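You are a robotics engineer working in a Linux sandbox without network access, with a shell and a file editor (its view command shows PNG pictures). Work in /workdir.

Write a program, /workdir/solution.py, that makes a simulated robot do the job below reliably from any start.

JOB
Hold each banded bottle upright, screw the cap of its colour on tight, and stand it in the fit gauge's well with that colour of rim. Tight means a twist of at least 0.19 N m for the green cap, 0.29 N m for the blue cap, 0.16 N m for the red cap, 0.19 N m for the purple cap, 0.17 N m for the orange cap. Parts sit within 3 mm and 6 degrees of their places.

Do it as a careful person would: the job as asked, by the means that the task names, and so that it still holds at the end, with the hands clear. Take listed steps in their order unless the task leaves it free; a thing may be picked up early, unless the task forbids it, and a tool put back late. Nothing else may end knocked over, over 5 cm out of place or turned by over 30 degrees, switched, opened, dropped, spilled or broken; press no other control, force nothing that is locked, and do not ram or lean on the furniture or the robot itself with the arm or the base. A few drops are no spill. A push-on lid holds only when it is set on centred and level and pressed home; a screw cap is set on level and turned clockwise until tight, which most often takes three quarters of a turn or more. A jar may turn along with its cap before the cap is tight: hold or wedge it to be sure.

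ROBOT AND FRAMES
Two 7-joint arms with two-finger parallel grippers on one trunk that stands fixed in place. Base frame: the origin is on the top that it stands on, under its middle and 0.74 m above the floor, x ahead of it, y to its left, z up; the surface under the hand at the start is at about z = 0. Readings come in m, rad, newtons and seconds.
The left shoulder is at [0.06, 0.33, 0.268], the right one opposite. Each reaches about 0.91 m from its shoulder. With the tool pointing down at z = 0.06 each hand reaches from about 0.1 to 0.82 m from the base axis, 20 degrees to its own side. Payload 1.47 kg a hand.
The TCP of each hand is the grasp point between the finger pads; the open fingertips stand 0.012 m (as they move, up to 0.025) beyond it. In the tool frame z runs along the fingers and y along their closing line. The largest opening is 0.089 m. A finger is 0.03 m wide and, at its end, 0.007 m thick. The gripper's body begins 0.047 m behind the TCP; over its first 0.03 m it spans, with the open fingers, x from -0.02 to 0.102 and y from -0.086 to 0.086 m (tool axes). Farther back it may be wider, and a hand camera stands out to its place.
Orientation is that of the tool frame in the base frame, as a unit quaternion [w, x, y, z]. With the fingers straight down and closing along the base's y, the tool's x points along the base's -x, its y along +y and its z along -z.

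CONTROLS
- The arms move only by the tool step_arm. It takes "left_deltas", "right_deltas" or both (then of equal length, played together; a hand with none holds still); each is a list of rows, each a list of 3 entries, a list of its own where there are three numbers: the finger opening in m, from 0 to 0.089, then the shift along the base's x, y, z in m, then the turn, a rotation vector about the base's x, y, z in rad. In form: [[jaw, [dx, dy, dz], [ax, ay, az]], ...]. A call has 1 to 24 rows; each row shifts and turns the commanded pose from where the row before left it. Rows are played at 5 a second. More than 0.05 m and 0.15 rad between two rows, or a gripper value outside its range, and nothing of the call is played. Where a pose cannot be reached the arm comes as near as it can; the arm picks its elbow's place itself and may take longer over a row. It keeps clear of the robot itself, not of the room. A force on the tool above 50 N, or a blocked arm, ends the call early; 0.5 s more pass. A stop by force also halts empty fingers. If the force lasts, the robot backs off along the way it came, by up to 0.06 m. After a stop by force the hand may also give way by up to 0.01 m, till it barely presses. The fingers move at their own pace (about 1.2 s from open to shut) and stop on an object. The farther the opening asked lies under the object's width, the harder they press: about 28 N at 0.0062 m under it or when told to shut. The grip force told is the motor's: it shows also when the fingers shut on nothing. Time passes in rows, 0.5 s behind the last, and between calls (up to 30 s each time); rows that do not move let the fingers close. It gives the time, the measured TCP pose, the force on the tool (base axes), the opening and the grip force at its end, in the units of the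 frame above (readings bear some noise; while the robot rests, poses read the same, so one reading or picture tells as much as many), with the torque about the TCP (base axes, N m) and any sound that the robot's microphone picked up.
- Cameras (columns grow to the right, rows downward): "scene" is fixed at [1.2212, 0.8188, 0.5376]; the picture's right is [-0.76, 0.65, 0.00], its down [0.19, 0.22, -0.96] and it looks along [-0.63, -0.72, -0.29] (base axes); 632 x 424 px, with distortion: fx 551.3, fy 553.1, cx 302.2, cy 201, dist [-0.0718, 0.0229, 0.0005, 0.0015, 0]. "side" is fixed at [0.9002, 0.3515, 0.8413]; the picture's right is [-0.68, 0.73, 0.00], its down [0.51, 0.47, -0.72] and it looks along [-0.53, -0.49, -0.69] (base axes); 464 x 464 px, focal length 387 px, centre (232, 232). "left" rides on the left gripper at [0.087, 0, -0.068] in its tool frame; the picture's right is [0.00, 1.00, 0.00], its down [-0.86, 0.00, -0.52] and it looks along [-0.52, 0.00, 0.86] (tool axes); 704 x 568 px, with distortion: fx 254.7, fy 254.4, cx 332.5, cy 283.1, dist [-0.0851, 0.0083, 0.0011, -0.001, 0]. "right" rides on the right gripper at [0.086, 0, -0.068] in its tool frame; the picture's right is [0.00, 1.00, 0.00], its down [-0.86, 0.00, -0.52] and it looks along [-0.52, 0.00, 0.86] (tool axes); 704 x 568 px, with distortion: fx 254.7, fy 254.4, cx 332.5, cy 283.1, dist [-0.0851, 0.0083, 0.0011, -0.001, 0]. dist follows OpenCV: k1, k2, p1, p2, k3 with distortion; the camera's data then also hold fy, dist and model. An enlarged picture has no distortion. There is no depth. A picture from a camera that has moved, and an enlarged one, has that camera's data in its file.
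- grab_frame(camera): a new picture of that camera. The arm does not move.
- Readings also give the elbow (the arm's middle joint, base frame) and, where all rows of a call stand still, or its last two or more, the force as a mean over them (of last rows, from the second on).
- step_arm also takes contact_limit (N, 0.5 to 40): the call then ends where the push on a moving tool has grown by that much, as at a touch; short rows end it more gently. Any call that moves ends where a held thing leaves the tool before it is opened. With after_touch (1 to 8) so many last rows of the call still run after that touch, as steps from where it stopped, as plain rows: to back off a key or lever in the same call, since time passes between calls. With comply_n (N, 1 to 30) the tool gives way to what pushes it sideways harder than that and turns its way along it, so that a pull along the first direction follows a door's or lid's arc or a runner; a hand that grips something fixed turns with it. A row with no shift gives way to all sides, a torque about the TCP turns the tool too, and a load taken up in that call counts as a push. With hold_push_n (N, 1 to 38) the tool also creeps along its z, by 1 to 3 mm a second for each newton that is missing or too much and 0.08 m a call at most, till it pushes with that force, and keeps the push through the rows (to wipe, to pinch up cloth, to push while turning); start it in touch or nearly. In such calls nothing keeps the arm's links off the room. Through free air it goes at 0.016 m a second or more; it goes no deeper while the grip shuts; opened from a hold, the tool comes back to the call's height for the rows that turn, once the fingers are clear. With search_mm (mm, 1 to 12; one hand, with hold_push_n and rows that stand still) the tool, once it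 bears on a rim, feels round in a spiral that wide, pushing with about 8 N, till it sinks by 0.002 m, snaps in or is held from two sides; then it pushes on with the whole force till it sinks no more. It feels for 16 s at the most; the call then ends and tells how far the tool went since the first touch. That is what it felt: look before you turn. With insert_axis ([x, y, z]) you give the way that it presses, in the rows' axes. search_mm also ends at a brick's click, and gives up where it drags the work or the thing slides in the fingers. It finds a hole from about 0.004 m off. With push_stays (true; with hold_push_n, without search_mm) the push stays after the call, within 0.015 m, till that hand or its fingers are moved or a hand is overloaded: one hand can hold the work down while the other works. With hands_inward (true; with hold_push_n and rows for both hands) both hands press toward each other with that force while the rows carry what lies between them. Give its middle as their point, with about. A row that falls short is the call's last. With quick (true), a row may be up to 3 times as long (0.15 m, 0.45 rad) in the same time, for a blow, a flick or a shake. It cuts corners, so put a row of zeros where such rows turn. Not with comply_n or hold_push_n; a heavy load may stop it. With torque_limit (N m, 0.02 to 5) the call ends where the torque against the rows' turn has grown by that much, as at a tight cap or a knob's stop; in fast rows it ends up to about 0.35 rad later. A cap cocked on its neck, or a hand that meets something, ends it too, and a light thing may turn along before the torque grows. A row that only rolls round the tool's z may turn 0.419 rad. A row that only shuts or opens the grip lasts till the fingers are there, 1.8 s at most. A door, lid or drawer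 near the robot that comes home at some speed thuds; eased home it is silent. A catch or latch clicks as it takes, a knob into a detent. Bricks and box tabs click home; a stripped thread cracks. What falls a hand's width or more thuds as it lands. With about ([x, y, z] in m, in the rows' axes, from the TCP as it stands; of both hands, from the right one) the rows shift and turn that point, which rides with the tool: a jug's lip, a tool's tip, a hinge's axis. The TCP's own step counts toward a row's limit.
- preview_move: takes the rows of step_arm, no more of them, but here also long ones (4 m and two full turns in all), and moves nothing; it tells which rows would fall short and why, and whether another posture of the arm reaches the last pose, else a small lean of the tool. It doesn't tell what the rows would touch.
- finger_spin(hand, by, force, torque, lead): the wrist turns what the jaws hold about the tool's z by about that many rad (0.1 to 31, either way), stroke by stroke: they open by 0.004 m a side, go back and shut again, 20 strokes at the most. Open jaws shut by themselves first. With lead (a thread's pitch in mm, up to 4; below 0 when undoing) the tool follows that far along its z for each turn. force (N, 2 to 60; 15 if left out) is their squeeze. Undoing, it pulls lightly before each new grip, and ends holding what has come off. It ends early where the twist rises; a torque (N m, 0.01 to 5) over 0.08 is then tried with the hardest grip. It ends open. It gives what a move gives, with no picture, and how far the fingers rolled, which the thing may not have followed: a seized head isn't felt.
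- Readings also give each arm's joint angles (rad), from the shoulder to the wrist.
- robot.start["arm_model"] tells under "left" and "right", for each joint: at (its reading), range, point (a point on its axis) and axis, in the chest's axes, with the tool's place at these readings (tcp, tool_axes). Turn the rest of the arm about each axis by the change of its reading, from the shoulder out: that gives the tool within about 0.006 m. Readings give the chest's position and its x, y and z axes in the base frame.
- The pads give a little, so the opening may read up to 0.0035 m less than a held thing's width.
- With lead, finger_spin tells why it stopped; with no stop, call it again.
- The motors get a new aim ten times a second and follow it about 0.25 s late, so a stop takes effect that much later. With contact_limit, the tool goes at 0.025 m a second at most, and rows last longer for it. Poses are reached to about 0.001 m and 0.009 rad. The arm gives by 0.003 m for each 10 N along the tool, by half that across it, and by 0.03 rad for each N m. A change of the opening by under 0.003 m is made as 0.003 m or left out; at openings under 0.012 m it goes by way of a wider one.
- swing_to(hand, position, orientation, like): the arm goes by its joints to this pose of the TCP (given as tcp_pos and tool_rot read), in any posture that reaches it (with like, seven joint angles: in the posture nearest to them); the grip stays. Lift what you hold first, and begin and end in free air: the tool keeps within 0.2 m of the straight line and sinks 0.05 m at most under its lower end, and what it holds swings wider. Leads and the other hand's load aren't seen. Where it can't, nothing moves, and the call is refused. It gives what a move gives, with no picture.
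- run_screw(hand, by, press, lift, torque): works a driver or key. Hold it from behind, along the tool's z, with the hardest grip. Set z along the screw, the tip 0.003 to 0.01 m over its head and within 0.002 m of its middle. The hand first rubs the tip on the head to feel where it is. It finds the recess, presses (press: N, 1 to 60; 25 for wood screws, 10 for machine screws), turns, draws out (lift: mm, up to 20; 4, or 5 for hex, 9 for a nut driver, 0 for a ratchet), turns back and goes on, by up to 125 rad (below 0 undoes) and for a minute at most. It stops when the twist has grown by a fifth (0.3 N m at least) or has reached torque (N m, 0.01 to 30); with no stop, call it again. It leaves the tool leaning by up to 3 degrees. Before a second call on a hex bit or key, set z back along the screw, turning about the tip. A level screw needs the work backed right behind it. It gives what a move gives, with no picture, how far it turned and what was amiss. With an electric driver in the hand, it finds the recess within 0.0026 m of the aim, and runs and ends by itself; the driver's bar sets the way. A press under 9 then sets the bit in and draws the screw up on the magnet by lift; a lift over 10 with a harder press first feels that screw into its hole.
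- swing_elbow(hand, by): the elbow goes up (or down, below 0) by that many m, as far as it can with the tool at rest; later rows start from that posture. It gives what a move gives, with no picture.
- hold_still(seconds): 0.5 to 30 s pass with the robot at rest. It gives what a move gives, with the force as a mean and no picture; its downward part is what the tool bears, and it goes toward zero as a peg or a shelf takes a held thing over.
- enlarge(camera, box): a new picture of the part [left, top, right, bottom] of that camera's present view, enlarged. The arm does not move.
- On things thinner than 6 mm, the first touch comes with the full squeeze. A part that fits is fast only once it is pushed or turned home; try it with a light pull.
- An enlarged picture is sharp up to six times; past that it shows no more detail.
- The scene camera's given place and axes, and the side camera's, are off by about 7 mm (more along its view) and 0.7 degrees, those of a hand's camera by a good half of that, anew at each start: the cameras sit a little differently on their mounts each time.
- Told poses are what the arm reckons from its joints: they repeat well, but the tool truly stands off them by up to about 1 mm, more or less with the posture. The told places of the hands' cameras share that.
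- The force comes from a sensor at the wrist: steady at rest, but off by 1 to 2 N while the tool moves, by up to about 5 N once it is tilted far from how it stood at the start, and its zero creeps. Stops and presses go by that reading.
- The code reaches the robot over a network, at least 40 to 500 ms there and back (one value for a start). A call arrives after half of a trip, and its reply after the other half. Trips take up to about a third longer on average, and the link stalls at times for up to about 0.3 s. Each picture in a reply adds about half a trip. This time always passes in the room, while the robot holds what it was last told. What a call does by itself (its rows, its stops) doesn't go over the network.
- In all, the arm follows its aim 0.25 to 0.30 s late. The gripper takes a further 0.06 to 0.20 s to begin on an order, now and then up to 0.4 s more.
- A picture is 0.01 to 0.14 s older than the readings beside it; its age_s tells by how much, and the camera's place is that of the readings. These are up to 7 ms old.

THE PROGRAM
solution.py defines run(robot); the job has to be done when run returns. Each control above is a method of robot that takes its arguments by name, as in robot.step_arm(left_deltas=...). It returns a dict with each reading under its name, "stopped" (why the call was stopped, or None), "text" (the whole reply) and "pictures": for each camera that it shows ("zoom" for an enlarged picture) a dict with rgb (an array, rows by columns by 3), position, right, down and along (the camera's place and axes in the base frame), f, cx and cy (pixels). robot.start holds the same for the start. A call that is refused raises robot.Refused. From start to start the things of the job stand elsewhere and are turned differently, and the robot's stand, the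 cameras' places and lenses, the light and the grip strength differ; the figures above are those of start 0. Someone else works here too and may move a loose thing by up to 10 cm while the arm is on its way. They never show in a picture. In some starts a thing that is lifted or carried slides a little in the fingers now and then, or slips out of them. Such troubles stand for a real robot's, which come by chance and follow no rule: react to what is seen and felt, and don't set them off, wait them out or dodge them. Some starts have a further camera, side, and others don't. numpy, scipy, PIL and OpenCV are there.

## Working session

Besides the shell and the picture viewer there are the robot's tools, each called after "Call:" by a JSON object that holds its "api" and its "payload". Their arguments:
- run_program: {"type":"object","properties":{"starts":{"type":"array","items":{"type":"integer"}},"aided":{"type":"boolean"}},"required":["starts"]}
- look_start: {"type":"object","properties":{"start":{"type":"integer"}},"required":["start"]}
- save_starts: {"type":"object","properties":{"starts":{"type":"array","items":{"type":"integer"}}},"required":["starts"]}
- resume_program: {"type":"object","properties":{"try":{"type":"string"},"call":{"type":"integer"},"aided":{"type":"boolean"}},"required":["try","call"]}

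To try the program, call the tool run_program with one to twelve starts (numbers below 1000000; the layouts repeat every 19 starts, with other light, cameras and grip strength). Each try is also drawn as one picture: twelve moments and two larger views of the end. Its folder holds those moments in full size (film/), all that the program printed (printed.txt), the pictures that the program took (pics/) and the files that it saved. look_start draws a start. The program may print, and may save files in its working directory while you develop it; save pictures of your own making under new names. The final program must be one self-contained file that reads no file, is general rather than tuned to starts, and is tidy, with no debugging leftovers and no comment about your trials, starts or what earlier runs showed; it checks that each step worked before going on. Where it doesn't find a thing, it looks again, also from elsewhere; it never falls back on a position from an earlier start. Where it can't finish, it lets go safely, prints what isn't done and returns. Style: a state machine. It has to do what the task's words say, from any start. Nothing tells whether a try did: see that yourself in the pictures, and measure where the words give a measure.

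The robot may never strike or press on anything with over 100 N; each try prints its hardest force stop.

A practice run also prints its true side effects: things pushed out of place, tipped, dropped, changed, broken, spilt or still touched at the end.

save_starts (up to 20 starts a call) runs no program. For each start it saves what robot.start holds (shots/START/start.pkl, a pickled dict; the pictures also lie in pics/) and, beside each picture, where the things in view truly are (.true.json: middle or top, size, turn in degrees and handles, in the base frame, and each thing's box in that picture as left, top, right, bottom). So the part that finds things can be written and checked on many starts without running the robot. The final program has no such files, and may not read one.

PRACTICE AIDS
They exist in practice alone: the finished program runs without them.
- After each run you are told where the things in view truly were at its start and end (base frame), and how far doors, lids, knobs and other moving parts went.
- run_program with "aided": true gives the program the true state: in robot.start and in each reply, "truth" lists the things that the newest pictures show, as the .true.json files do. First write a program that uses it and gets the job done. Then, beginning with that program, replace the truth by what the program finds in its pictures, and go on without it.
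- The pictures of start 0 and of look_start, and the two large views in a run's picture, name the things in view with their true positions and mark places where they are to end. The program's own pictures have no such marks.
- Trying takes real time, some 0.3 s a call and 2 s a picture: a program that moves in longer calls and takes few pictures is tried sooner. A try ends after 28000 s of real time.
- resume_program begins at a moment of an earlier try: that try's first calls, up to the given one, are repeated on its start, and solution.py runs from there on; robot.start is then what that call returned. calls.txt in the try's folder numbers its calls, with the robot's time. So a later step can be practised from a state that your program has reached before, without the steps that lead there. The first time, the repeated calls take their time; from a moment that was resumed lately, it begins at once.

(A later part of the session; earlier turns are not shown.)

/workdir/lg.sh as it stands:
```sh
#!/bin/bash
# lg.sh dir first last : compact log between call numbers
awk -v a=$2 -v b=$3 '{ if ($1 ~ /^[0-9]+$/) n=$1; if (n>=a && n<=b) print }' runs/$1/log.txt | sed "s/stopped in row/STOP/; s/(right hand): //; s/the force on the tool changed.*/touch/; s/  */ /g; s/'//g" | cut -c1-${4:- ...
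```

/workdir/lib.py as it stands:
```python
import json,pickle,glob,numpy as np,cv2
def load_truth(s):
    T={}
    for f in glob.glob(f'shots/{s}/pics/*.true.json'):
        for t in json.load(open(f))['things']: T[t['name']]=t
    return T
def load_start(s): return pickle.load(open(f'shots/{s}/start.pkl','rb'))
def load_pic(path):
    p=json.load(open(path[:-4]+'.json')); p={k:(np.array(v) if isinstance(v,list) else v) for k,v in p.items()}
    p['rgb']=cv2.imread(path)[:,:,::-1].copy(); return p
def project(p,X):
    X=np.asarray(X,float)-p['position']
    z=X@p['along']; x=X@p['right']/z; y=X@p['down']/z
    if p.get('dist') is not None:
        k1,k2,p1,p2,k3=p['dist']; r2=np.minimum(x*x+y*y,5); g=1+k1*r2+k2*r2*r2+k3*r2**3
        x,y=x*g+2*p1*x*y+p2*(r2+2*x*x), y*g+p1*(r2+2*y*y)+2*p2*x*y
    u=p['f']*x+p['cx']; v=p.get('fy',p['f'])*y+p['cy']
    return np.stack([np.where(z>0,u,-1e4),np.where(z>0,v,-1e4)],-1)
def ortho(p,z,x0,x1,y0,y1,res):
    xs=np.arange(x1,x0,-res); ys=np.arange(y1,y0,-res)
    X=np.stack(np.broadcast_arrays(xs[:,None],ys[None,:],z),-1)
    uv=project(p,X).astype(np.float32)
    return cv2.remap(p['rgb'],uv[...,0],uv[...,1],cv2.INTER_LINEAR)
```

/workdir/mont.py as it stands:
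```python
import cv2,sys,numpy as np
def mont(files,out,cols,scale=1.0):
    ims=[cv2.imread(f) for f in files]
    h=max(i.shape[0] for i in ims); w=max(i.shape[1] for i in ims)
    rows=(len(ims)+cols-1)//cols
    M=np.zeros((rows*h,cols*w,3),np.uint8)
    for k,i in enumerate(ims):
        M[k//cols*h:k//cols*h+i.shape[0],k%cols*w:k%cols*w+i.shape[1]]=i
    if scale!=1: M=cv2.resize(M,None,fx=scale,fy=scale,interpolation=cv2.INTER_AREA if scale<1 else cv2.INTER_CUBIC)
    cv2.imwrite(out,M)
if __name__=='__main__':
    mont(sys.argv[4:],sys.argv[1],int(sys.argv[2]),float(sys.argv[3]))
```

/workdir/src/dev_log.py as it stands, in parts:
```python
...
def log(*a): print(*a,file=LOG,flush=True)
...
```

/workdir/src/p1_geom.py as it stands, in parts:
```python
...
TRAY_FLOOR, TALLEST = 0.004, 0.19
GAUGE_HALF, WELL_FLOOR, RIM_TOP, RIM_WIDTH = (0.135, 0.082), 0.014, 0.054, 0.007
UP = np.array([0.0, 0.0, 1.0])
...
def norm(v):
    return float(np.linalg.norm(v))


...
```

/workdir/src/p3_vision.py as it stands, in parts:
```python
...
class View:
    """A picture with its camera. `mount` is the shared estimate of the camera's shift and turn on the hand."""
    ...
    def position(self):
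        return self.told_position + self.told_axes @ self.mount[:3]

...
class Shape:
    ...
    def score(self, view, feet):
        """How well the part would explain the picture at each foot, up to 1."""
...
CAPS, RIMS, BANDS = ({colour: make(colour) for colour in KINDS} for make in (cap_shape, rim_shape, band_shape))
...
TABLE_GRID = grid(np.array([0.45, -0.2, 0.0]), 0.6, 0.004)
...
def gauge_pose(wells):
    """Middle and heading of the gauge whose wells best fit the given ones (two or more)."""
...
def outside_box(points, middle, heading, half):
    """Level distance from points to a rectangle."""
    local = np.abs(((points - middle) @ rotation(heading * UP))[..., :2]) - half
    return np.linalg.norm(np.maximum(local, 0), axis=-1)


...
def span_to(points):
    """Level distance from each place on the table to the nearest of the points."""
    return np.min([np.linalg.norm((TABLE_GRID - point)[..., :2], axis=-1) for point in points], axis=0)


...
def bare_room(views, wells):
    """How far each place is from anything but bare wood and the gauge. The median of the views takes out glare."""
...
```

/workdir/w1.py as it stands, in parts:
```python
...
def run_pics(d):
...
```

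View /workdir/runs/016_start2/pics/068_scene.png

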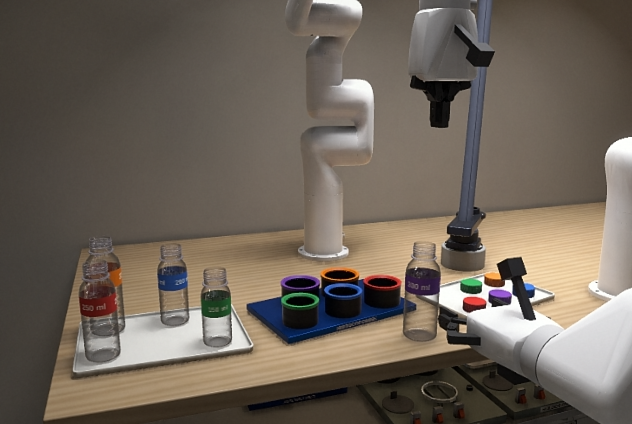

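```bash
cd /workdir && cat w1.py | head -30; grep -n -E "^== (survey|place_vise|put_back)|TROUBLE|^   stand" runs/016_start2/log.txt | cut -c1-150; ./lg.sh 016_start2 470 545 120 | grep -E "pic|==" | tr '\n' ';'; ls runs/016_start2/pics/*.json | sed 's/.*\///; s/.json//' | awk -F_ '$1>480 && $1<680' | tr '\n' ' '
```

```text
import re,sys,glob
from numpy import array
for p in('p1_geom','p2_arm','p3_vision'): exec(open(f'src/{p}.py').read())
from lib import *
np.set_printoptions(precision=1,suppress=True,linewidth=220)
def gauge_marks(stowed):
    marks = {colour: (RIMS[colour], 0.0) for colour in RING_COLOURS}
    marks.update({colour: (CAPS[colour], KINDS[colour].height - CAP_SEAT) for colour in stowed})
    return marks
def run_pics(d):
    files=sorted(glob.glob(f'runs/{d}/pics/*_right.png'),key=lambda f:int(f.split('/')[-1].split('_')[0]))[1:]
    k=0; state=col=None; stowed=[]; out=[]; info=None
    for l in open(f'runs/{d}/log.txt'):
        if l.startswith('== '):
            _,s,c=l.split()
            if s=='choose' and c!='None' and c not in stowed: stowed.append(c)
            state,col=s,c; n=0
        elif l.startswith('   stand'):
            m=re.match(r'\s+stand (?:None|\[.*?\]) \S+ \[(.*?)\] (\{.*?\}) (\{.*?\}) (\{.*?\})',l)
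            info=(np.array(m[1].split(),float),eval(m[2]),eval(m[3]),eval(m[4]))
        elif 'pic right' in l:
            out.append((files[k],state,col,n,list(stowed))); k+=1; n+=1
    return out,info
if __name__=='__main__':
  for d in sys.argv[1:]:
    pics,(mount,bottles,caps,wells)=run_pics(d)
    for f,state,col,n,stowed in pics:
        if state=='stow' and n==0:
            v=View(load_pic(f),mount); o=[]
            for c,(shape,lift) in gauge_marks(stowed).items():
1:== survey None
40:   stand None None [0.0031 0.0034 0.005  0.0045 0.0024 0.0006] {'green': array([ 0.586, -0.28 ,  0.002]), 'blue': array([ 0.554, -0.4  ,  0.002]), 
54:== place_vise purple
63:!! TROUBLE the right arm did not swing as planned (stopped (right hand): the held thing left the tool; the commanded pose is now the measured one)
538:== put_back orange
545:== survey orange
577:   stand None -2.356194490192345 [0.0031 0.0034 0.005  0.0045 0.0024 0.0006] {'green': array([ 0.4744, -0.1839,  0.014 ]), 'blue': array([ 0.401 ,
596:== place_vise orange
597:!! TROUBLE there is no bare place to cap the bottle on
604:== place_vise orange
605:!! TROUBLE there is no bare place to cap the bottle on
612:== place_vise orange
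613:!! TROUBLE there is no bare place to cap the bottle on
620:== put_back orange
627:== survey orange
655:   stand None -2.356194490192345 [0.0031 0.0034 0.005  0.0045 0.0024 0.0006] {'green': array([ 0.4746, -0.184 ,  0.014 ]), 'blue': array([ 0.4012,
674:== place_vise orange
878:!! TROUBLE the cap bore too early and has been turned back
888:!! TROUBLE there is no clear way to [0.386 0.028 0.192]
 474 pic right; 478 pic right; 483 pic right; 487 pic right; 490 pic right; 493 pic right; 496 pic right;== choose orange;== find_bottle orange; 501 pic right;== take_bottle orange;== stand_bottle orange;== place_vise orange; 510 pic scene; 511 pic right; 512 pic left;== recover orange;== place_vise orange; 513 pic scene; 514 pic right; 515 pic left;== recover orange;== place_vise orange; 516 pic scene; 517 pic right; 518 pic left;== recover orange;== put_back orange;== survey orange; 529 pic right; 533 pic right; 538 pic right; 542 pic right; 545 pic right;489_right 492_right 495_right 501_right 525_right 529_right 534_right 538_right 541_right 544_right 547_right 553_right 562_scene 563_right 564_left 565_scene 566_right 567_left 568_scene 569_right 570_left 581_right 585_right 590_right 594_right 598_right 601_right 604_right 609_right 626_right 631_left 654_right 
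```

```bash
cd /workdir && cat > w9.py <<'EOF'
import re,sys,glob
from numpy import array
for p in('p1_geom','p2_arm','p3_vision'): exec(open(f'src/{p}.py').read())
from lib import *
d='016_start2'
mount=np.array([0.0031,0.0034,0.005,0.0045,0.0024,0.0006])
L=[l for l in open(f'runs/{d}/log.txt') if l.startswith('   stand')]
m=re.match(r'\s+stand (?:None|\[.*?\]) \S+ \[(.*?)\] (\{.*?\}) (\{.*?\}) (\{.*?\})',L[1]); wells=eval(m[4]); bottles=eval(m[2])
sets=[[10,14,21,27,32,37,41,44,48],[525,529,534,538,541,544,547],[581,585,590,594,598,601,604]]
ims=[]
for s in sets:
    views=[View(load_pic(f'runs/{d}/pics/{n:03d}_right.png'),mount) for n in s]
    r=bare_room(views,wells)
    im=np.clip(r/0.06*255,0,255).astype(np.uint8); im=cv2.cvtColor(im,cv2.COLOR_GRAY2BGR)
    im[(outside_box(TABLE_GRID,*gauge_pose(wells),GAUGE_HALF)==0)]//=2
    im[...,2][r>0.029]=255
    ims.append(cv2.resize(im[60:230,90:260],None,fx=2.5,fy=2.5,interpolation=cv2.INTER_NEAREST))
    print([v.position.round(2) for v in views])
cv2.imwrite('v/room.png',np.hstack(ims))
EOF
python3 w9.py; python3 mont.py v/m.png 4 0.45 runs/016_start2/pics/{525,529,534,538,541,544,547}_right.png
```

```text
[array([0.42, 0.02, 0.41]), array([ 0.5 , -0.29,  0.42]), array([ 0.42, -0.59,  0.42]), array([0.31, 0.05, 0.22]), array([ 0.32, -0.11,  0.21]), array([ 0.35, -0.24,  0.29]), array([ 0.45, -0.19,  0.29]), array([ 0.4 , -0.09,  0.29]), array([ 0.3 , -0.14,  0.3 ])]
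[array([0.42, 0.02, 0.41]), array([ 0.5 , -0.29,  0.42]), array([ 0.42, -0.59,  0.42]), array([ 0.35, -0.25,  0.29]), array([ 0.45, -0.2 ,  0.29]), array([ 0.41, -0.1 ,  0.29]), array([ 0.3 , -0.14,  0.29])]
[array([0.41, 0.02, 0.41]), array([ 0.5 , -0.29,  0.42]), array([ 0.42, -0.59,  0.42]), array([ 0.35, -0.25,  0.29]), array([ 0.45, -0.2 ,  0.29]), array([ 0.41, -0.1 ,  0.29]), array([ 0.3 , -0.14,  0.29])]
```

View /workdir/v/room.png

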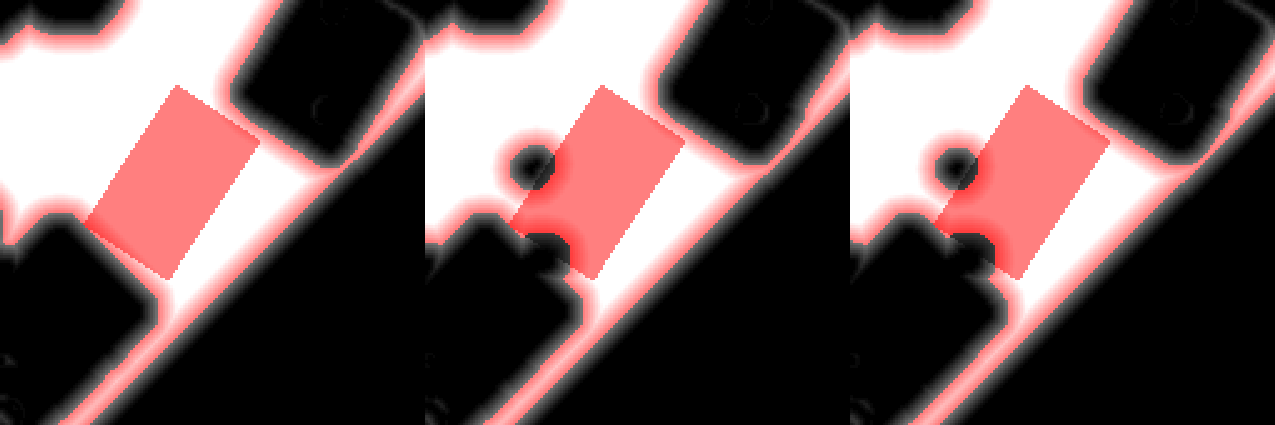

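View /workdir/v/m.png

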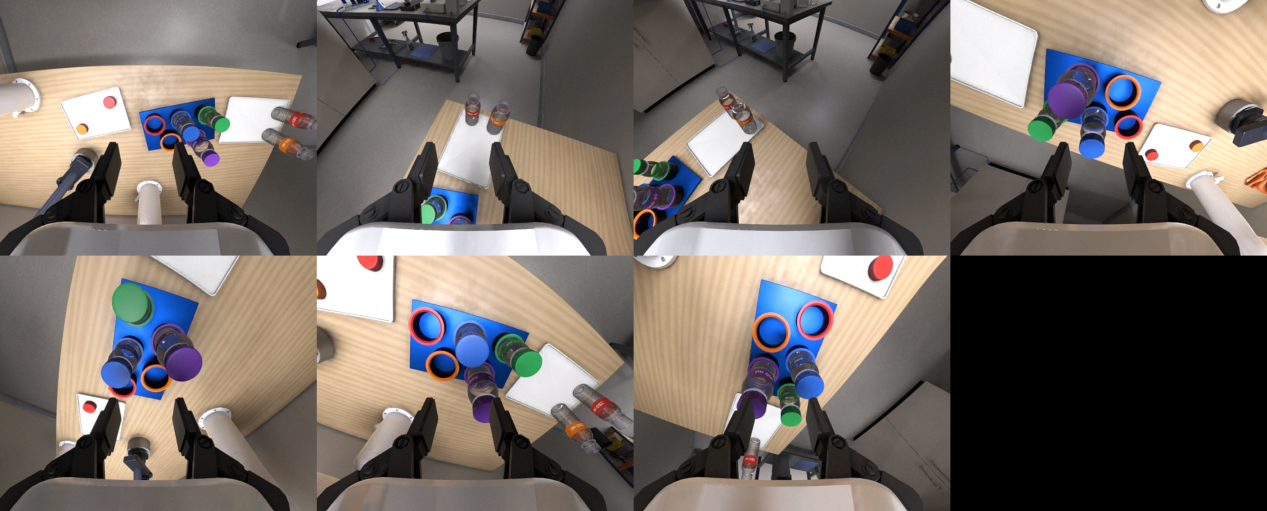

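```bash
cd /workdir && sed -n '577p;655p' runs/016_start2/log.txt | tr -s ' ' | cut -c1-900; sed -n '505,540p;586,597p;664,680p' runs/016_start2/log.txt | tr -s ' ' | cut -c1-130; sed -n 1,60p mc.py
```

```text
 stand None -2.356194490192345 [0.0031 0.0034 0.005 0.0045 0.0024 0.0006] {'green': array([ 0.4744, -0.1839, 0.014 ]), 'blue': array([ 0.401 , -0.1354, 0.014 ]), 'purple': array([ 0.3958, -0.2231, 0.014 ]), 'orange': array([ 0.634, -0.476, 0.002]), 'red': array([ 0.706, -0.412, 0.002])} {'green': array([0.1712, 0.0491, 0.004 ]), 'blue': array([0.1508, 0.1478, 0.004 ]), 'purple': array([0.2095, 0.1099, 0.004 ]), 'orange': array([ 0.922, -0.748, 0.004]), 'red': array([0.27 , 0.068, 0.004])} {'green': array([ 0.4744, -0.1839, 0.014 ]), 'blue': array([ 0.401 , -0.1354, 0.014 ]), 'red': array([ 0.3276, -0.0869, 0.014 ]), 'purple': array([ 0.3958, -0.2231, 0.014 ]), 'orange': array([ 0.3224, -0.1746, 0.014 ])}
 stand None -2.356194490192345 [0.0031 0.0034 0.005 0.0045 0.0024 0.0006] {'green': array([ 0.4746, -0.184 , 0.014 ]), 'blue': array([ 0.4012, -0.1355, 0.014 ]), 'purple': array([ 0.3959, -0.2232, 0.014 ]), 'orange': array([ 0.634, -0.476, 0.002]), 'red': array([ 0.706, -0.412, 0.002])} {'green': array([0.1712, 0.0491, 0.004 ]), 'blue': array([0.1508, 0.1478, 0.004 ]), 'purple': array([0.2095, 0.1099, 0.004 ]), 'orange': array([0.114, 0.084, 0.004]), 'red': array([0.27 , 0.068, 0.004])} {'green': array([ 0.4746, -0.184 , 0.014 ]), 'blue': array([ 0.4012, -0.1355, 0.014 ]), 'red': array([ 0.3278, -0.0869, 0.014 ]), 'purple': array([ 0.3959, -0.2232, 0.014 ]), 'orange': array([ 0.3226, -0.1746, 0.014 ])}
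 435 [783] step_ r [ 0.4763 -0.1845 0.1476] [ 0.3 0.1 -0.1] Tz -0.02 gap 0.054 j7 -2.63 
 436 [784] step_ r [ 0.4758 -0.1845 0.1976] [0.4 0.4 0. ] Tz -0.02 gap 0.054 j7 -2.62 
== inspect green
 437 [785] step_ r [ 0.4753 -0.1844 0.2239] [-0.2 0.4 -0.3] Tz -0.01 gap 0.054 j7 -2.62 
 438 [789] swing r [ 0.3794 -0.1667 0.3201] [0.3 0. 0.1] Tz -0.02 gap 0.054 j7 -0.01 
 439 [789] step_ r [ 0.38 -0.168 0.3199] [0.3 0.2 0.1] Tz -0.02 gap 0.054 j7 -0.01 {'contact_limit': 8} 
 440 pic right
 441 [792] swing r [ 0.3797 -0.1673 0.3196] [ 0.4 -0.2 0.2] Tz -0.01 gap 0.054 j7 -1.56 
 442 [793] step_ r [ 0.3797 -0.167 0.3205] [0.6 0. 0.3] Tz -0.02 gap 0.054 j7 -1.56 {'contact_limit': 8} 
 443 pic right
 444 [798] swing r [ 0.3798 -0.1673 0.3198] [ 0.4 0.3 -0.2] Tz -0.02 gap 0.054 j7 1.57 
 445 [799] step_ r [ 0.3799 -0.1674 0.3198] [ 0.3 0.3 -0.2] Tz -0.02 gap 0.054 j7 1.57 {'contact_limit': 8} 
 446 pic right
== choose green
== find_bottle orange
 447 [801] swing r [ 0.5018 -0.3443 0.3395] [ 0.6 -1.7 0.1] Tz 0.06 gap 0.054 j7 1.81 
 448 [802] swing r [ 0.5278 -0.4043 0.3392] [-1. -2.2 0. ] Tz 0.3 gap 0.054 j7 2.04 
 449 [804] swing r [ 0.4485 -0.407 0.2241] [-1.2 -1.4 0.6] Tz 0.2 gap 0.054 j7 2.18 
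 450 [806] step_ r [ 0.4492 -0.4067 0.1863] [-1.1 -1.6 0.7] Tz 0.22 gap 0.054 j7 2.39 {'contact_limit': 8} 
 451 pic right
 belief [ 0.6337 -0.4734 0.002 ] truth [0.633, -0.472, 0.085]
== take_bottle orange
 452 [808] step_ r [ 0.4498 -0.4068 0.2235] [-0.9 -1.8 0.1] Tz 0.22 gap 0.054 j7 2.15 
 453 [809] swing r [ 0.5598 -0.53 0.3157] [ 0. -2.5 -0.8] Tz 0.19 gap 0.054 j7 1.43 
 454 [811] swing r [ 0.5957 -0.573 0.2916] [ 0.7 -2. -1. ] Tz -0.01 gap 0.054 j7 0.71 
 455 [813] swing r [ 0.6333 -0.4729 0.2244] [ 0.4 0.1 -0.3] Tz -0.01 gap 0.054 j7 0.00 
 456 [814] step_ r [ 0.6337 -0.4738 0.2071] [0.3 0.1 0.1] Tz -0.01 gap 0.054 j7 -0.01 {'contact_limit': 8} 
 457 [815] step_ r [ 0.6337 -0.4739 0.2073] [0.2 0.3 0. ] Tz -0.01 gap 0.054 j7 -0.00 
 458 [818] step_ r [ 0.6338 -0.4738 0.1712] [ 0.2 0.3 -0.2] Tz -0.02 gap 0.054 j7 -0.00 {'contact_limit': 4} 
 459 [820] step_ r [ 0.6338 -0.4737 0.1712] [0.2 0.4 0.2] Tz -0.02 gap 0.0344 j7 -0.00 
== recover orange
== recover orange
== recover orange
== put_back orange
 460 [822] step_ r [ 0.6339 -0.4732 0.3719] [0.2 0.1 0. ] Tz -0.01 gap 0.0344 j7 -0.00 
 461 [824] swing r [ 0.6339 -0.4732 0.3719] [ 0.3 0. -0.3] Tz -0.01 gap 0.0344 j7 0.78 
== take_bottle orange
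 502 [907] step_ r [ 0.451 -0.4098 0.2244] [-1.2 -1.8 0.1] Tz 0.25 gap 0.0543 j7 2.20 
 503 [909] swing r [ 0.5641 -0.5296 0.3184] [ 0. -2.4 -0.9] Tz 0.2 gap 0.0543 j7 1.21 
 504 [911] swing r [ 0.5972 -0.5755 0.2931] [ 0.8 -2.2 -0.9] Tz -0.01 gap 0.0543 j7 0.20 
 505 [913] swing r [ 0.6334 -0.4747 0.2243] [0.3 0. 0.1] Tz -0.02 gap 0.0543 j7 -0.80 
 506 [915] step_ r [ 0.6344 -0.4747 0.2065] [ 0.4 -0.1 0.4] Tz -0.01 gap 0.0543 j7 -0.80 {'contact_limit': 8} 
 507 [916] step_ r [ 0.6339 -0.4747 0.2072] [0.4 0. 0. ] Tz -0.01 gap 0.0543 j7 -0.80 
 508 [919] step_ r [ 0.6339 -0.4743 0.1726] [ 0.4 -0.2 0. ] Tz -0.01 gap 0.0543 j7 -0.80 {'contact_limit': 4} 
 509 [921] step_ r [ 0.6339 -0.4743 0.1727] [ 0.3 -0.2 0.2] Tz 0.0 gap 0.0344 j7 -0.80 
== stand_bottle orange
== place_vise orange
!! TROUBLE there is no bare place to cap the bottle on
== take_bottle orange
 557 [1001] step_ r [ 0.4516 -0.4086 0.2246] [-1. -2.2 1.1] Tz 0.27 gap 0.0543 j7 2.19 
 558 [1003] swing r [ 0.5647 -0.529 0.3193] [-0.5 -2.5 -0.8] Tz 0.25 gap 0.0543 j7 1.73 
 559 [1004] swing r [ 0.5982 -0.5756 0.2934] [ 1.5 -2.1 -1.3] Tz -0.08 gap 0.0543 j7 1.26 
 560 [1006] swing r [ 0.6347 -0.4755 0.2242] [ 0.5 0. -0.2] Tz -0.01 gap 0.0543 j7 0.79 
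 561 [1007] step_ r [ 0.6346 -0.4755 0.2071] [ 0.4 0.2 -0.1] Tz -0.01 gap 0.0543 j7 0.79 {'contact_limit': 8} 
 562 [1008] step_ r [ 0.6356 -0.475 0.2072] [ 0.1 0.3 -0.2] Tz -0.02 gap 0.0543 j7 0.80 
 563 [1012] step_ r [ 0.6348 -0.4749 0.1723] [ 0.4 -0.2 0. ] Tz -0.01 gap 0.0543 j7 0.79 {'contact_limit': 4} 
 564 [1013] step_ r [ 0.6347 -0.4749 0.172 ] [ 0.3 -0.1 0.2] Tz 0.0 gap 0.0344 j7 0.79 
== stand_bottle orange
== place_vise orange
 565 [1015] step_ l [0.6396 0.4981 0.3664] [ 0. 0. -0.1] Tz 0.0 gap 0.0861 j7 -2.36 
 566 [1017] swing l [0.4557 0.0977 0.2213] [ 0.4 -0.4 0.2] Tz -0.08 gap 0.0861 j7 -2.15 
 567 [1018] swing l [0.4557 0.0977 0.1305] [-0.1 -0.5 0.2] Tz -0.07 gap 0.0861 j7 -2.20 
 568 [1021] step_ l [0.4557 0.0981 0.0717] [ 0.3 -0.6 0.3] Tz -0.11 gap 0.0861 j7 -2.25 {'contact_limit': 8} 
== stand_bottle orange
 569 [1023] step_ r [ 0.635 -0.4744 0.3735] [ 0.6 0.1 -0.3] Tz -0.01 gap 0.0344 j7 0.79 
"""Kinematic stand-in: runs the state machine with true places, to exercise the planner."""
import sys,types,time,pickle,io,contextlib,re,glob,json
for p in('p1_geom','p2_arm','p3_vision','p4_plan','p5_job'): exec(open(f'src/{p}.py').read())
from lib import load_start,load_truth
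np.set_printoptions(precision=3,suppress=True,linewidth=220)
def tfoot(T,n): t=T[n]; return np.array([*t['centre'][:2],t['foot_top_z'][0]])
class Fake:
    class Refused(Exception): pass
    def __init__(s,st):
        s.start=st; s.r=dict(st); s.ch={h:Chain(st,h) for h in('left','right')}; s.calls=0; s.back=0
        for h in s.ch: s.set(h,np.array(st[h+'_joint angles']))
        s.start=dict(s.r)
    def set(s,h,j):
        p,a,_,_=s.ch[h].forward(j); s.r=dict(s.r); s.r.update({h+'_tcp_pos':p,h+'_tool_rot':np.roll(Rotation.from_matrix(a).as_quat(),1),h+'_joint angles':j,'stopped':None})
        if h=='right': l=s.ch[h].links(j); s.back=max(s.back,(l[:,:3]@BACKWARD+l[:,3]).max())
    def step_arm(s,left_deltas=None,right_deltas=None,**o):
        h='left' if left_deltas else 'right'; rows=left_deltas or right_deltas; j=np.array(s.r[h+'_joint angles']); p,a,_,_=s.ch[h].forward(j); s.calls+=1
        for k,(g,d,t) in enumerate(rows):
            p=p+d; a=rotation(t)@a
            if k%3==2 or k==len(rows)-1:
                keep=Chain.STRETCHED; Chain.STRETCHED=0; n=s.ch[h].inverse(p,a,j); Chain.STRETCHED=keep
                if n is not None: j=n
        s.set(h,j); s.r[h+'_finger_gap']=max(g,.041); return s.r
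    def swing_to(s,hand,like,**o): s.calls+=1; s.set(hand,np.array(like)); return s.r
def lower(self,depth,force):
    d={.03:.02,.032:.02,.058:.05}.get(depth); self.step(-(d or depth)*UP); return d is not None
Arm.lower=lower; Arm.grips=lambda s,r:s.holds(); Chain.limits_=None
def rects(T,skip):
    return [(np.array(t['centre']),np.radians(t['yaw']),np.array(t['size'][:2])/2) for n,t in T.items() if n in('cap tray','bottle tray','fit gauge') and n not in skip]
class Sim(Job):
    def look(s,camera='right'): return None
    def track(s,view): s.event(); s.world.caps.update({c:s.caps[c] for c in s.world.loose_caps()})
    def event(s):
        s.n+=1
        if s.move and s.n==s.move[0]:
            _,kind,rng=s.move
            for _ in range(300):
                d=heading_vector(rng.uniform(0,2*np.pi))*rng.uniform(.06,.10)
                if kind=='gauge':
                    m,h=gauge_pose(s.wells); m=m+d; pts=np.array([m+rotation(h*UP)@[x*GAUGE_HALF[0],y*GAUGE_HALF[1],0] for x in np.linspace(-1,1,9) for y in np.linspace(-1,1,7)])
                    extra=[s.stand] if s.stand is not None and s.load is None else []
                    ok=all(outside_box(pts,*r).min()>0.002 for r in rects(s.T,['fit gauge'])) and all(np.linalg.norm((pts-e)[:,:2],axis=1).min()>.05 for e in extra); r=.08
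                else:
                    c=s.colour
                    if c is None or c in s.world.capped: s.move=(s.n+1,kind,rng); return
                    things=s.caps if kind=='cap' else s.bottles; pts=(things[c]+d)[None]; r=.11
                    if kind=='bottle' and s.load is not None: s.move=(s.n+1,kind,rng); return
                    oth=[p for k,p in [*s.caps.items(),*s.world.bottles.items()] if p is not things[c]]
                    ok=outside_box(pts,*gauge_pose(s.wells),GAUGE_HALF).min()>.03 and min(norm((pts[0]-p)[:2]) for p in oth)>.06
                ok=ok and (pts@-BACKWARD).max()<.335 and all(np.linalg.norm((pts-b)[:,:2],axis=1).min()>r for b in(s.left.chain.shoulder,s.right.chain.shoulder))
                ok=ok and gap_between(np.column_stack([pts,np.full(len(pts),.02)]),np.vstack([MAST,s.left.chain.hand(s.left.joints,WIDE)]))>0
                if ok:
                    if kind=='gauge': s.wells=wells_at(m,h)
                    else: things[c]=pts[0]
                    s.note=f'{kind} {s.colour} by {d[:2]}'; return
    def survey(s):
        s.right.set_jaws(NARROW); s.park_vise(); w=s.world
        w.caps.update(s.caps); w.bottles.update({c:p for c,p in s.bottles.items() if c not in w.stowed}); w.place_gauge(s.wells)
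        for v,_ in zip(s.look_round(),range(3)): pass
        if w.room is None: [s.look_down(at_height(np.mean(list(w.caps.values()),axis=0),.15),a) for a in(.6,-2)]
```

```bash
cd /workdir && cat > w10.py <<'EOF'
import re,sys,glob
from numpy import array
from multiprocessing import Pool
exec(open('w1.py').read().split("if __name__")[0].replace("def gauge_marks","def _gm"))
np.set_printoptions(precision=2,suppress=True,linewidth=220)
def ev(shape,views,z,far):
    S=[np.zeros(TABLE_GRID.shape[:2])]
    for v in views:
        s=shape.score(v,TABLE_GRID+z*UP)
        S.append((s,np.linalg.norm(TABLE_GRID-v.position,axis=-1)))
    out=[]
    for f in far:
        sc=np.sort([S[0]]+[s*(d<f) for s,d in S[1:]],axis=0); out.append(sc[-1]+.5*np.maximum(sc[-2],0))
    return out
FAR=(9,.75,.65,.6)
def one(a):
    d,files,mount,things,wells=a
    views=[View(load_pic(f),mount) for f in files]
    allowed=outside_box(TABLE_GRID,*gauge_pose(wells),GAUGE_HALF)>.012
    res=[]
    for kind,c,p in things:
        e=ev((CAPS if kind=='cap' else BANDS)[c],views,TRAY_FLOOR if kind=='cap' else .002,FAR); near=span_to([p])<.03
        res.append((d,kind,c,[(float((x*near).max()),float((x*allowed*~near).max())) for x in e],TABLE_GRID.reshape(-1,3)[(e[0]*allowed*~near).argmax()][:2],p))
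    return res
if __name__=='__main__':
    jobs=[]
    for d in sorted(glob.glob('runs/01[3-6]_*')):
        d=d[5:]
        pics,info=run_pics(d)
        if info is None: continue
        L=[l for l in open(f'runs/{d}/log.txt') if l.startswith('   stand')]
        m=re.match(r'\s+stand (?:None|\[.*?\]) \S+ \[(.*?)\] (\{.*?\}) (\{.*?\}) (\{.*?\})',L[0]); b,c,w=eval(m[2]),eval(m[3]),eval(m[4])
        jobs.append((d,[p[0] for p in pics[:3]],np.zeros(6),[('cap',k,v) for k,v in c.items()]+[('band',k,v) for k,v in b.items()],w))
        if d=='016_start2':
            m=re.match(r'\s+stand (?:None|\[.*?\]) \S+ \[(.*?)\] (\{.*?\}) (\{.*?\}) (\{.*?\})',L[2]); b,c,w=eval(m[2]),eval(m[3]),eval(m[4])
            for s in ([525,529,534,538,541,544,547],[581,585,590,594,598,601,604]):
                jobs.append((d+'re',[f'runs/{d}/pics/{n:03d}_right.png' for n in s],np.array(m[1].split(),float),[(k,x,t[x]) for k,t in(('cap',c),('band',b)) for x in('red','orange')],w))
    R=[r for rs in Pool(6).map(one,jobs) for r in rs]
    pickle.dump(R,open('w10.pkl','wb'))
    for i,f in enumerate(FAR):
        m=np.array([r[3][i] for r in R]); print(f,'n',len(m),'true<.5',(m[:,0]<.5).sum(),'false>true',(m[:,1]>m[:,0]).sum(),'margin<.2',(m[:,0]-m[:,1]<.2).sum())
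    for r in sorted(R,key=lambda r:r[3][0][0]-r[3][0][1])[:16]: print(r[0],r[1],r[2],np.array(r[3]).ravel(),r[4],r[5][:2])
    print('farthest from the shoulder',max(norm(r[5][:2]-[.06,-.33]) for r in R))
EOF
sed -i '1a import pickle' w10.py; nproc; time python3 w10.py
```

```text
2Traceback (most recent call last):
  File "/workdir/w10.py", line 30, in <module>
    pics,info=run_pics(d)
              ~~~~~~~~^^^
  File "<string>", line 13, in run_pics
FileNotFoundError: [Errno 2] No such file or directory: 'runs/014_start47/log.txt'

real	0m2.134s
user	0m1.103s
sys	0m0.127s
```

```bash
cd /workdir && sed -i "s/runs\/01\[3-6\]_\*/runs\/01[356]_*/; s/Pool(6)/Pool(2)/" w10.py && time python3 w10.py
```

```text
9 n 288 true<.5 0 false>true 2 margin<.2 20
0.75 n 288 true<.5 0 false>true 0 margin<.2 17
0.65 n 288 true<.5 0 false>true 0 margin<.2 15
0.6 n 288 true<.5 8 false>true 6 margin<.2 20
016_start2 cap orange [0.57 0.65 0.57 0.56 0.57 0.56 0.57 0.56] [ 0.69 -0.56] [0.11 0.08]
016_start2re cap orange [0.87 0.88 0.87 0.66 0.87 0.66 0.87 0.54] [ 0.92 -0.75] [0.11 0.08]
013_start47 band blue [0.53 0.52 0.53 0.52 0.53 0.52 0.53 0.52] [ 0.36 -0.18] [ 0.38 -0.35]
015_start47 band blue [0.65 0.62 0.65 0.62 0.65 0.62 0.65 0.62] [ 0.33 -0.24] [ 0.38 -0.35]
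013_start51 band blue [0.61 0.53 0.61 0.53 0.61 0.53 0.61 0.53] [ 0.41 -0.25] [ 0.69 -0.64]
016_start12 cap blue [1.   0.87 1.   0.87 1.   0.87 1.   0.3 ] [ 0.85 -0.62] [0.31 0.01]
013_start43 cap green [1.   0.86 1.   0.86 1.   0.86 1.   0.68] [ 0.69 -0.34] [ 0.25 -0.02]
015_start49 cap red [1.   0.85 1.   0.74 1.   0.74 1.   0.72] [ 0.84 -0.55] [ 0.36 -0.01]
013_start41 band blue [0.81 0.66 0.81 0.66 0.81 0.66 0.59 0.66] [ 0.41 -0.28] [ 0.46 -0.43]
013_start45 cap purple [1.   0.85 1.   0.85 1.   0.85 1.   0.85] [ 0.39 -0.4 ] [0.14 0.16]
015_start43 cap green [1.   0.84 1.   0.84 1.   0.84 1.   0.65] [ 0.69 -0.34] [ 0.25 -0.02]
016_start12 cap green [1.   0.84 1.   0.84 1.   0.84 1.   0.84] [ 0.75 -0.4 ] [ 0.27 -0.08]
016_start3 band blue [0.77 0.6  0.77 0.6  0.77 0.6  0.01 0.6 ] [ 0.4  -0.28] [ 0.47 -0.43]
013_start50 cap orange [1.   0.83 1.   0.83 1.   0.83 1.   0.83] [ 0.68 -0.64] [ 0.24 -0.01]
013_start50 cap green [1.   0.83 1.   0.83 1.   0.83 1.   0.83] [ 0.75 -0.4 ] [ 0.26 -0.08]
015_start52 band blue [0.69 0.51 0.69 0.51 0.69 0.51 0.69 0.51] [ 0.39 -0.17] [ 0.57 -0.39]
farthest from the shoulder 0.8406901926393575
real	1m38.125s
user	1m58.849s
sys	0m12.346s
```

```bash
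cd /workdir && sed -e "s/\[p\[0\] for p in pics\[:3\]\],np.zeros(6)/[p[0] for p in pics[:12] if p[1]=='survey'],np.array(m[1].split(),float)/; s/FAR=.*/FAR=(9,.7)/; s/w10.pkl/w11.pkl/" w10.py > w11.py && time python3 w11.py
```

```text
9 n 288 true<.5 0 false>true 1 margin<.2 2
0.7 n 288 true<.5 0 false>true 0 margin<.2 1
016_start2re cap orange [0.87 0.88 0.87 0.66] [ 0.92 -0.75] [0.11 0.08]
013_start43 band blue [0.91 0.71 0.91 0.71] [ 0.93 -0.28] [ 0.79 -0.46]
016_start13 band blue [0.87 0.6  0.87 0.6 ] [ 0.48 -0.14] [ 0.68 -0.64]
013_start50 band blue [1.19 0.92 1.19 0.63] [ 0.84 -0.62] [ 0.81 -0.6 ]
015_start43 band blue [0.9  0.62 0.9  0.62] [ 0.39 -0.05] [ 0.79 -0.46]
015_start41 cap blue [1.5  1.21 1.5  1.21] [ 0.46 -0.49] [0.14 0.17]
016_start12 band purple [1.25 0.95 1.24 0.44] [ 0.71 -0.54] [ 0.69 -0.51]
013_start41 cap blue [1.5  1.18 1.5  1.18] [ 0.46 -0.48] [0.14 0.17]
016_start2 band red [1.22 0.91 1.22 0.91] [ 0.73 -0.45] [ 0.71 -0.41]
013_start44 cap red [1.5  1.16 1.5  1.16] [ 0.77 -0.37] [0.27 0.05]
016_start12 band blue [1.24 0.9  1.24 0.6 ] [ 0.84 -0.62] [ 0.81 -0.6 ]
013_start47 band blue [1.   0.65 1.   0.65] [0.23 0.06] [ 0.38 -0.35]
016_start3 band orange [1.09 0.72 1.09 0.43] [-0.13  0.31] [ 0.54 -0.48]
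016_start2 cap orange [1.25 0.88 1.25 0.68] [ 0.69 -0.58] [0.11 0.08]
013_start44 cap blue [1.5  1.12 1.5  0.84] [ 0.72 -0.47] [0.18 0.16]
016_start4 cap purple [1.5  1.12 1.5  1.07] [ 0.57 -0.6 ] [0.27 0.04]
farthest from the shoulder 0.8406901926393575
real	4m37.397s
user	5m32.504s
sys	0m37.148s
```

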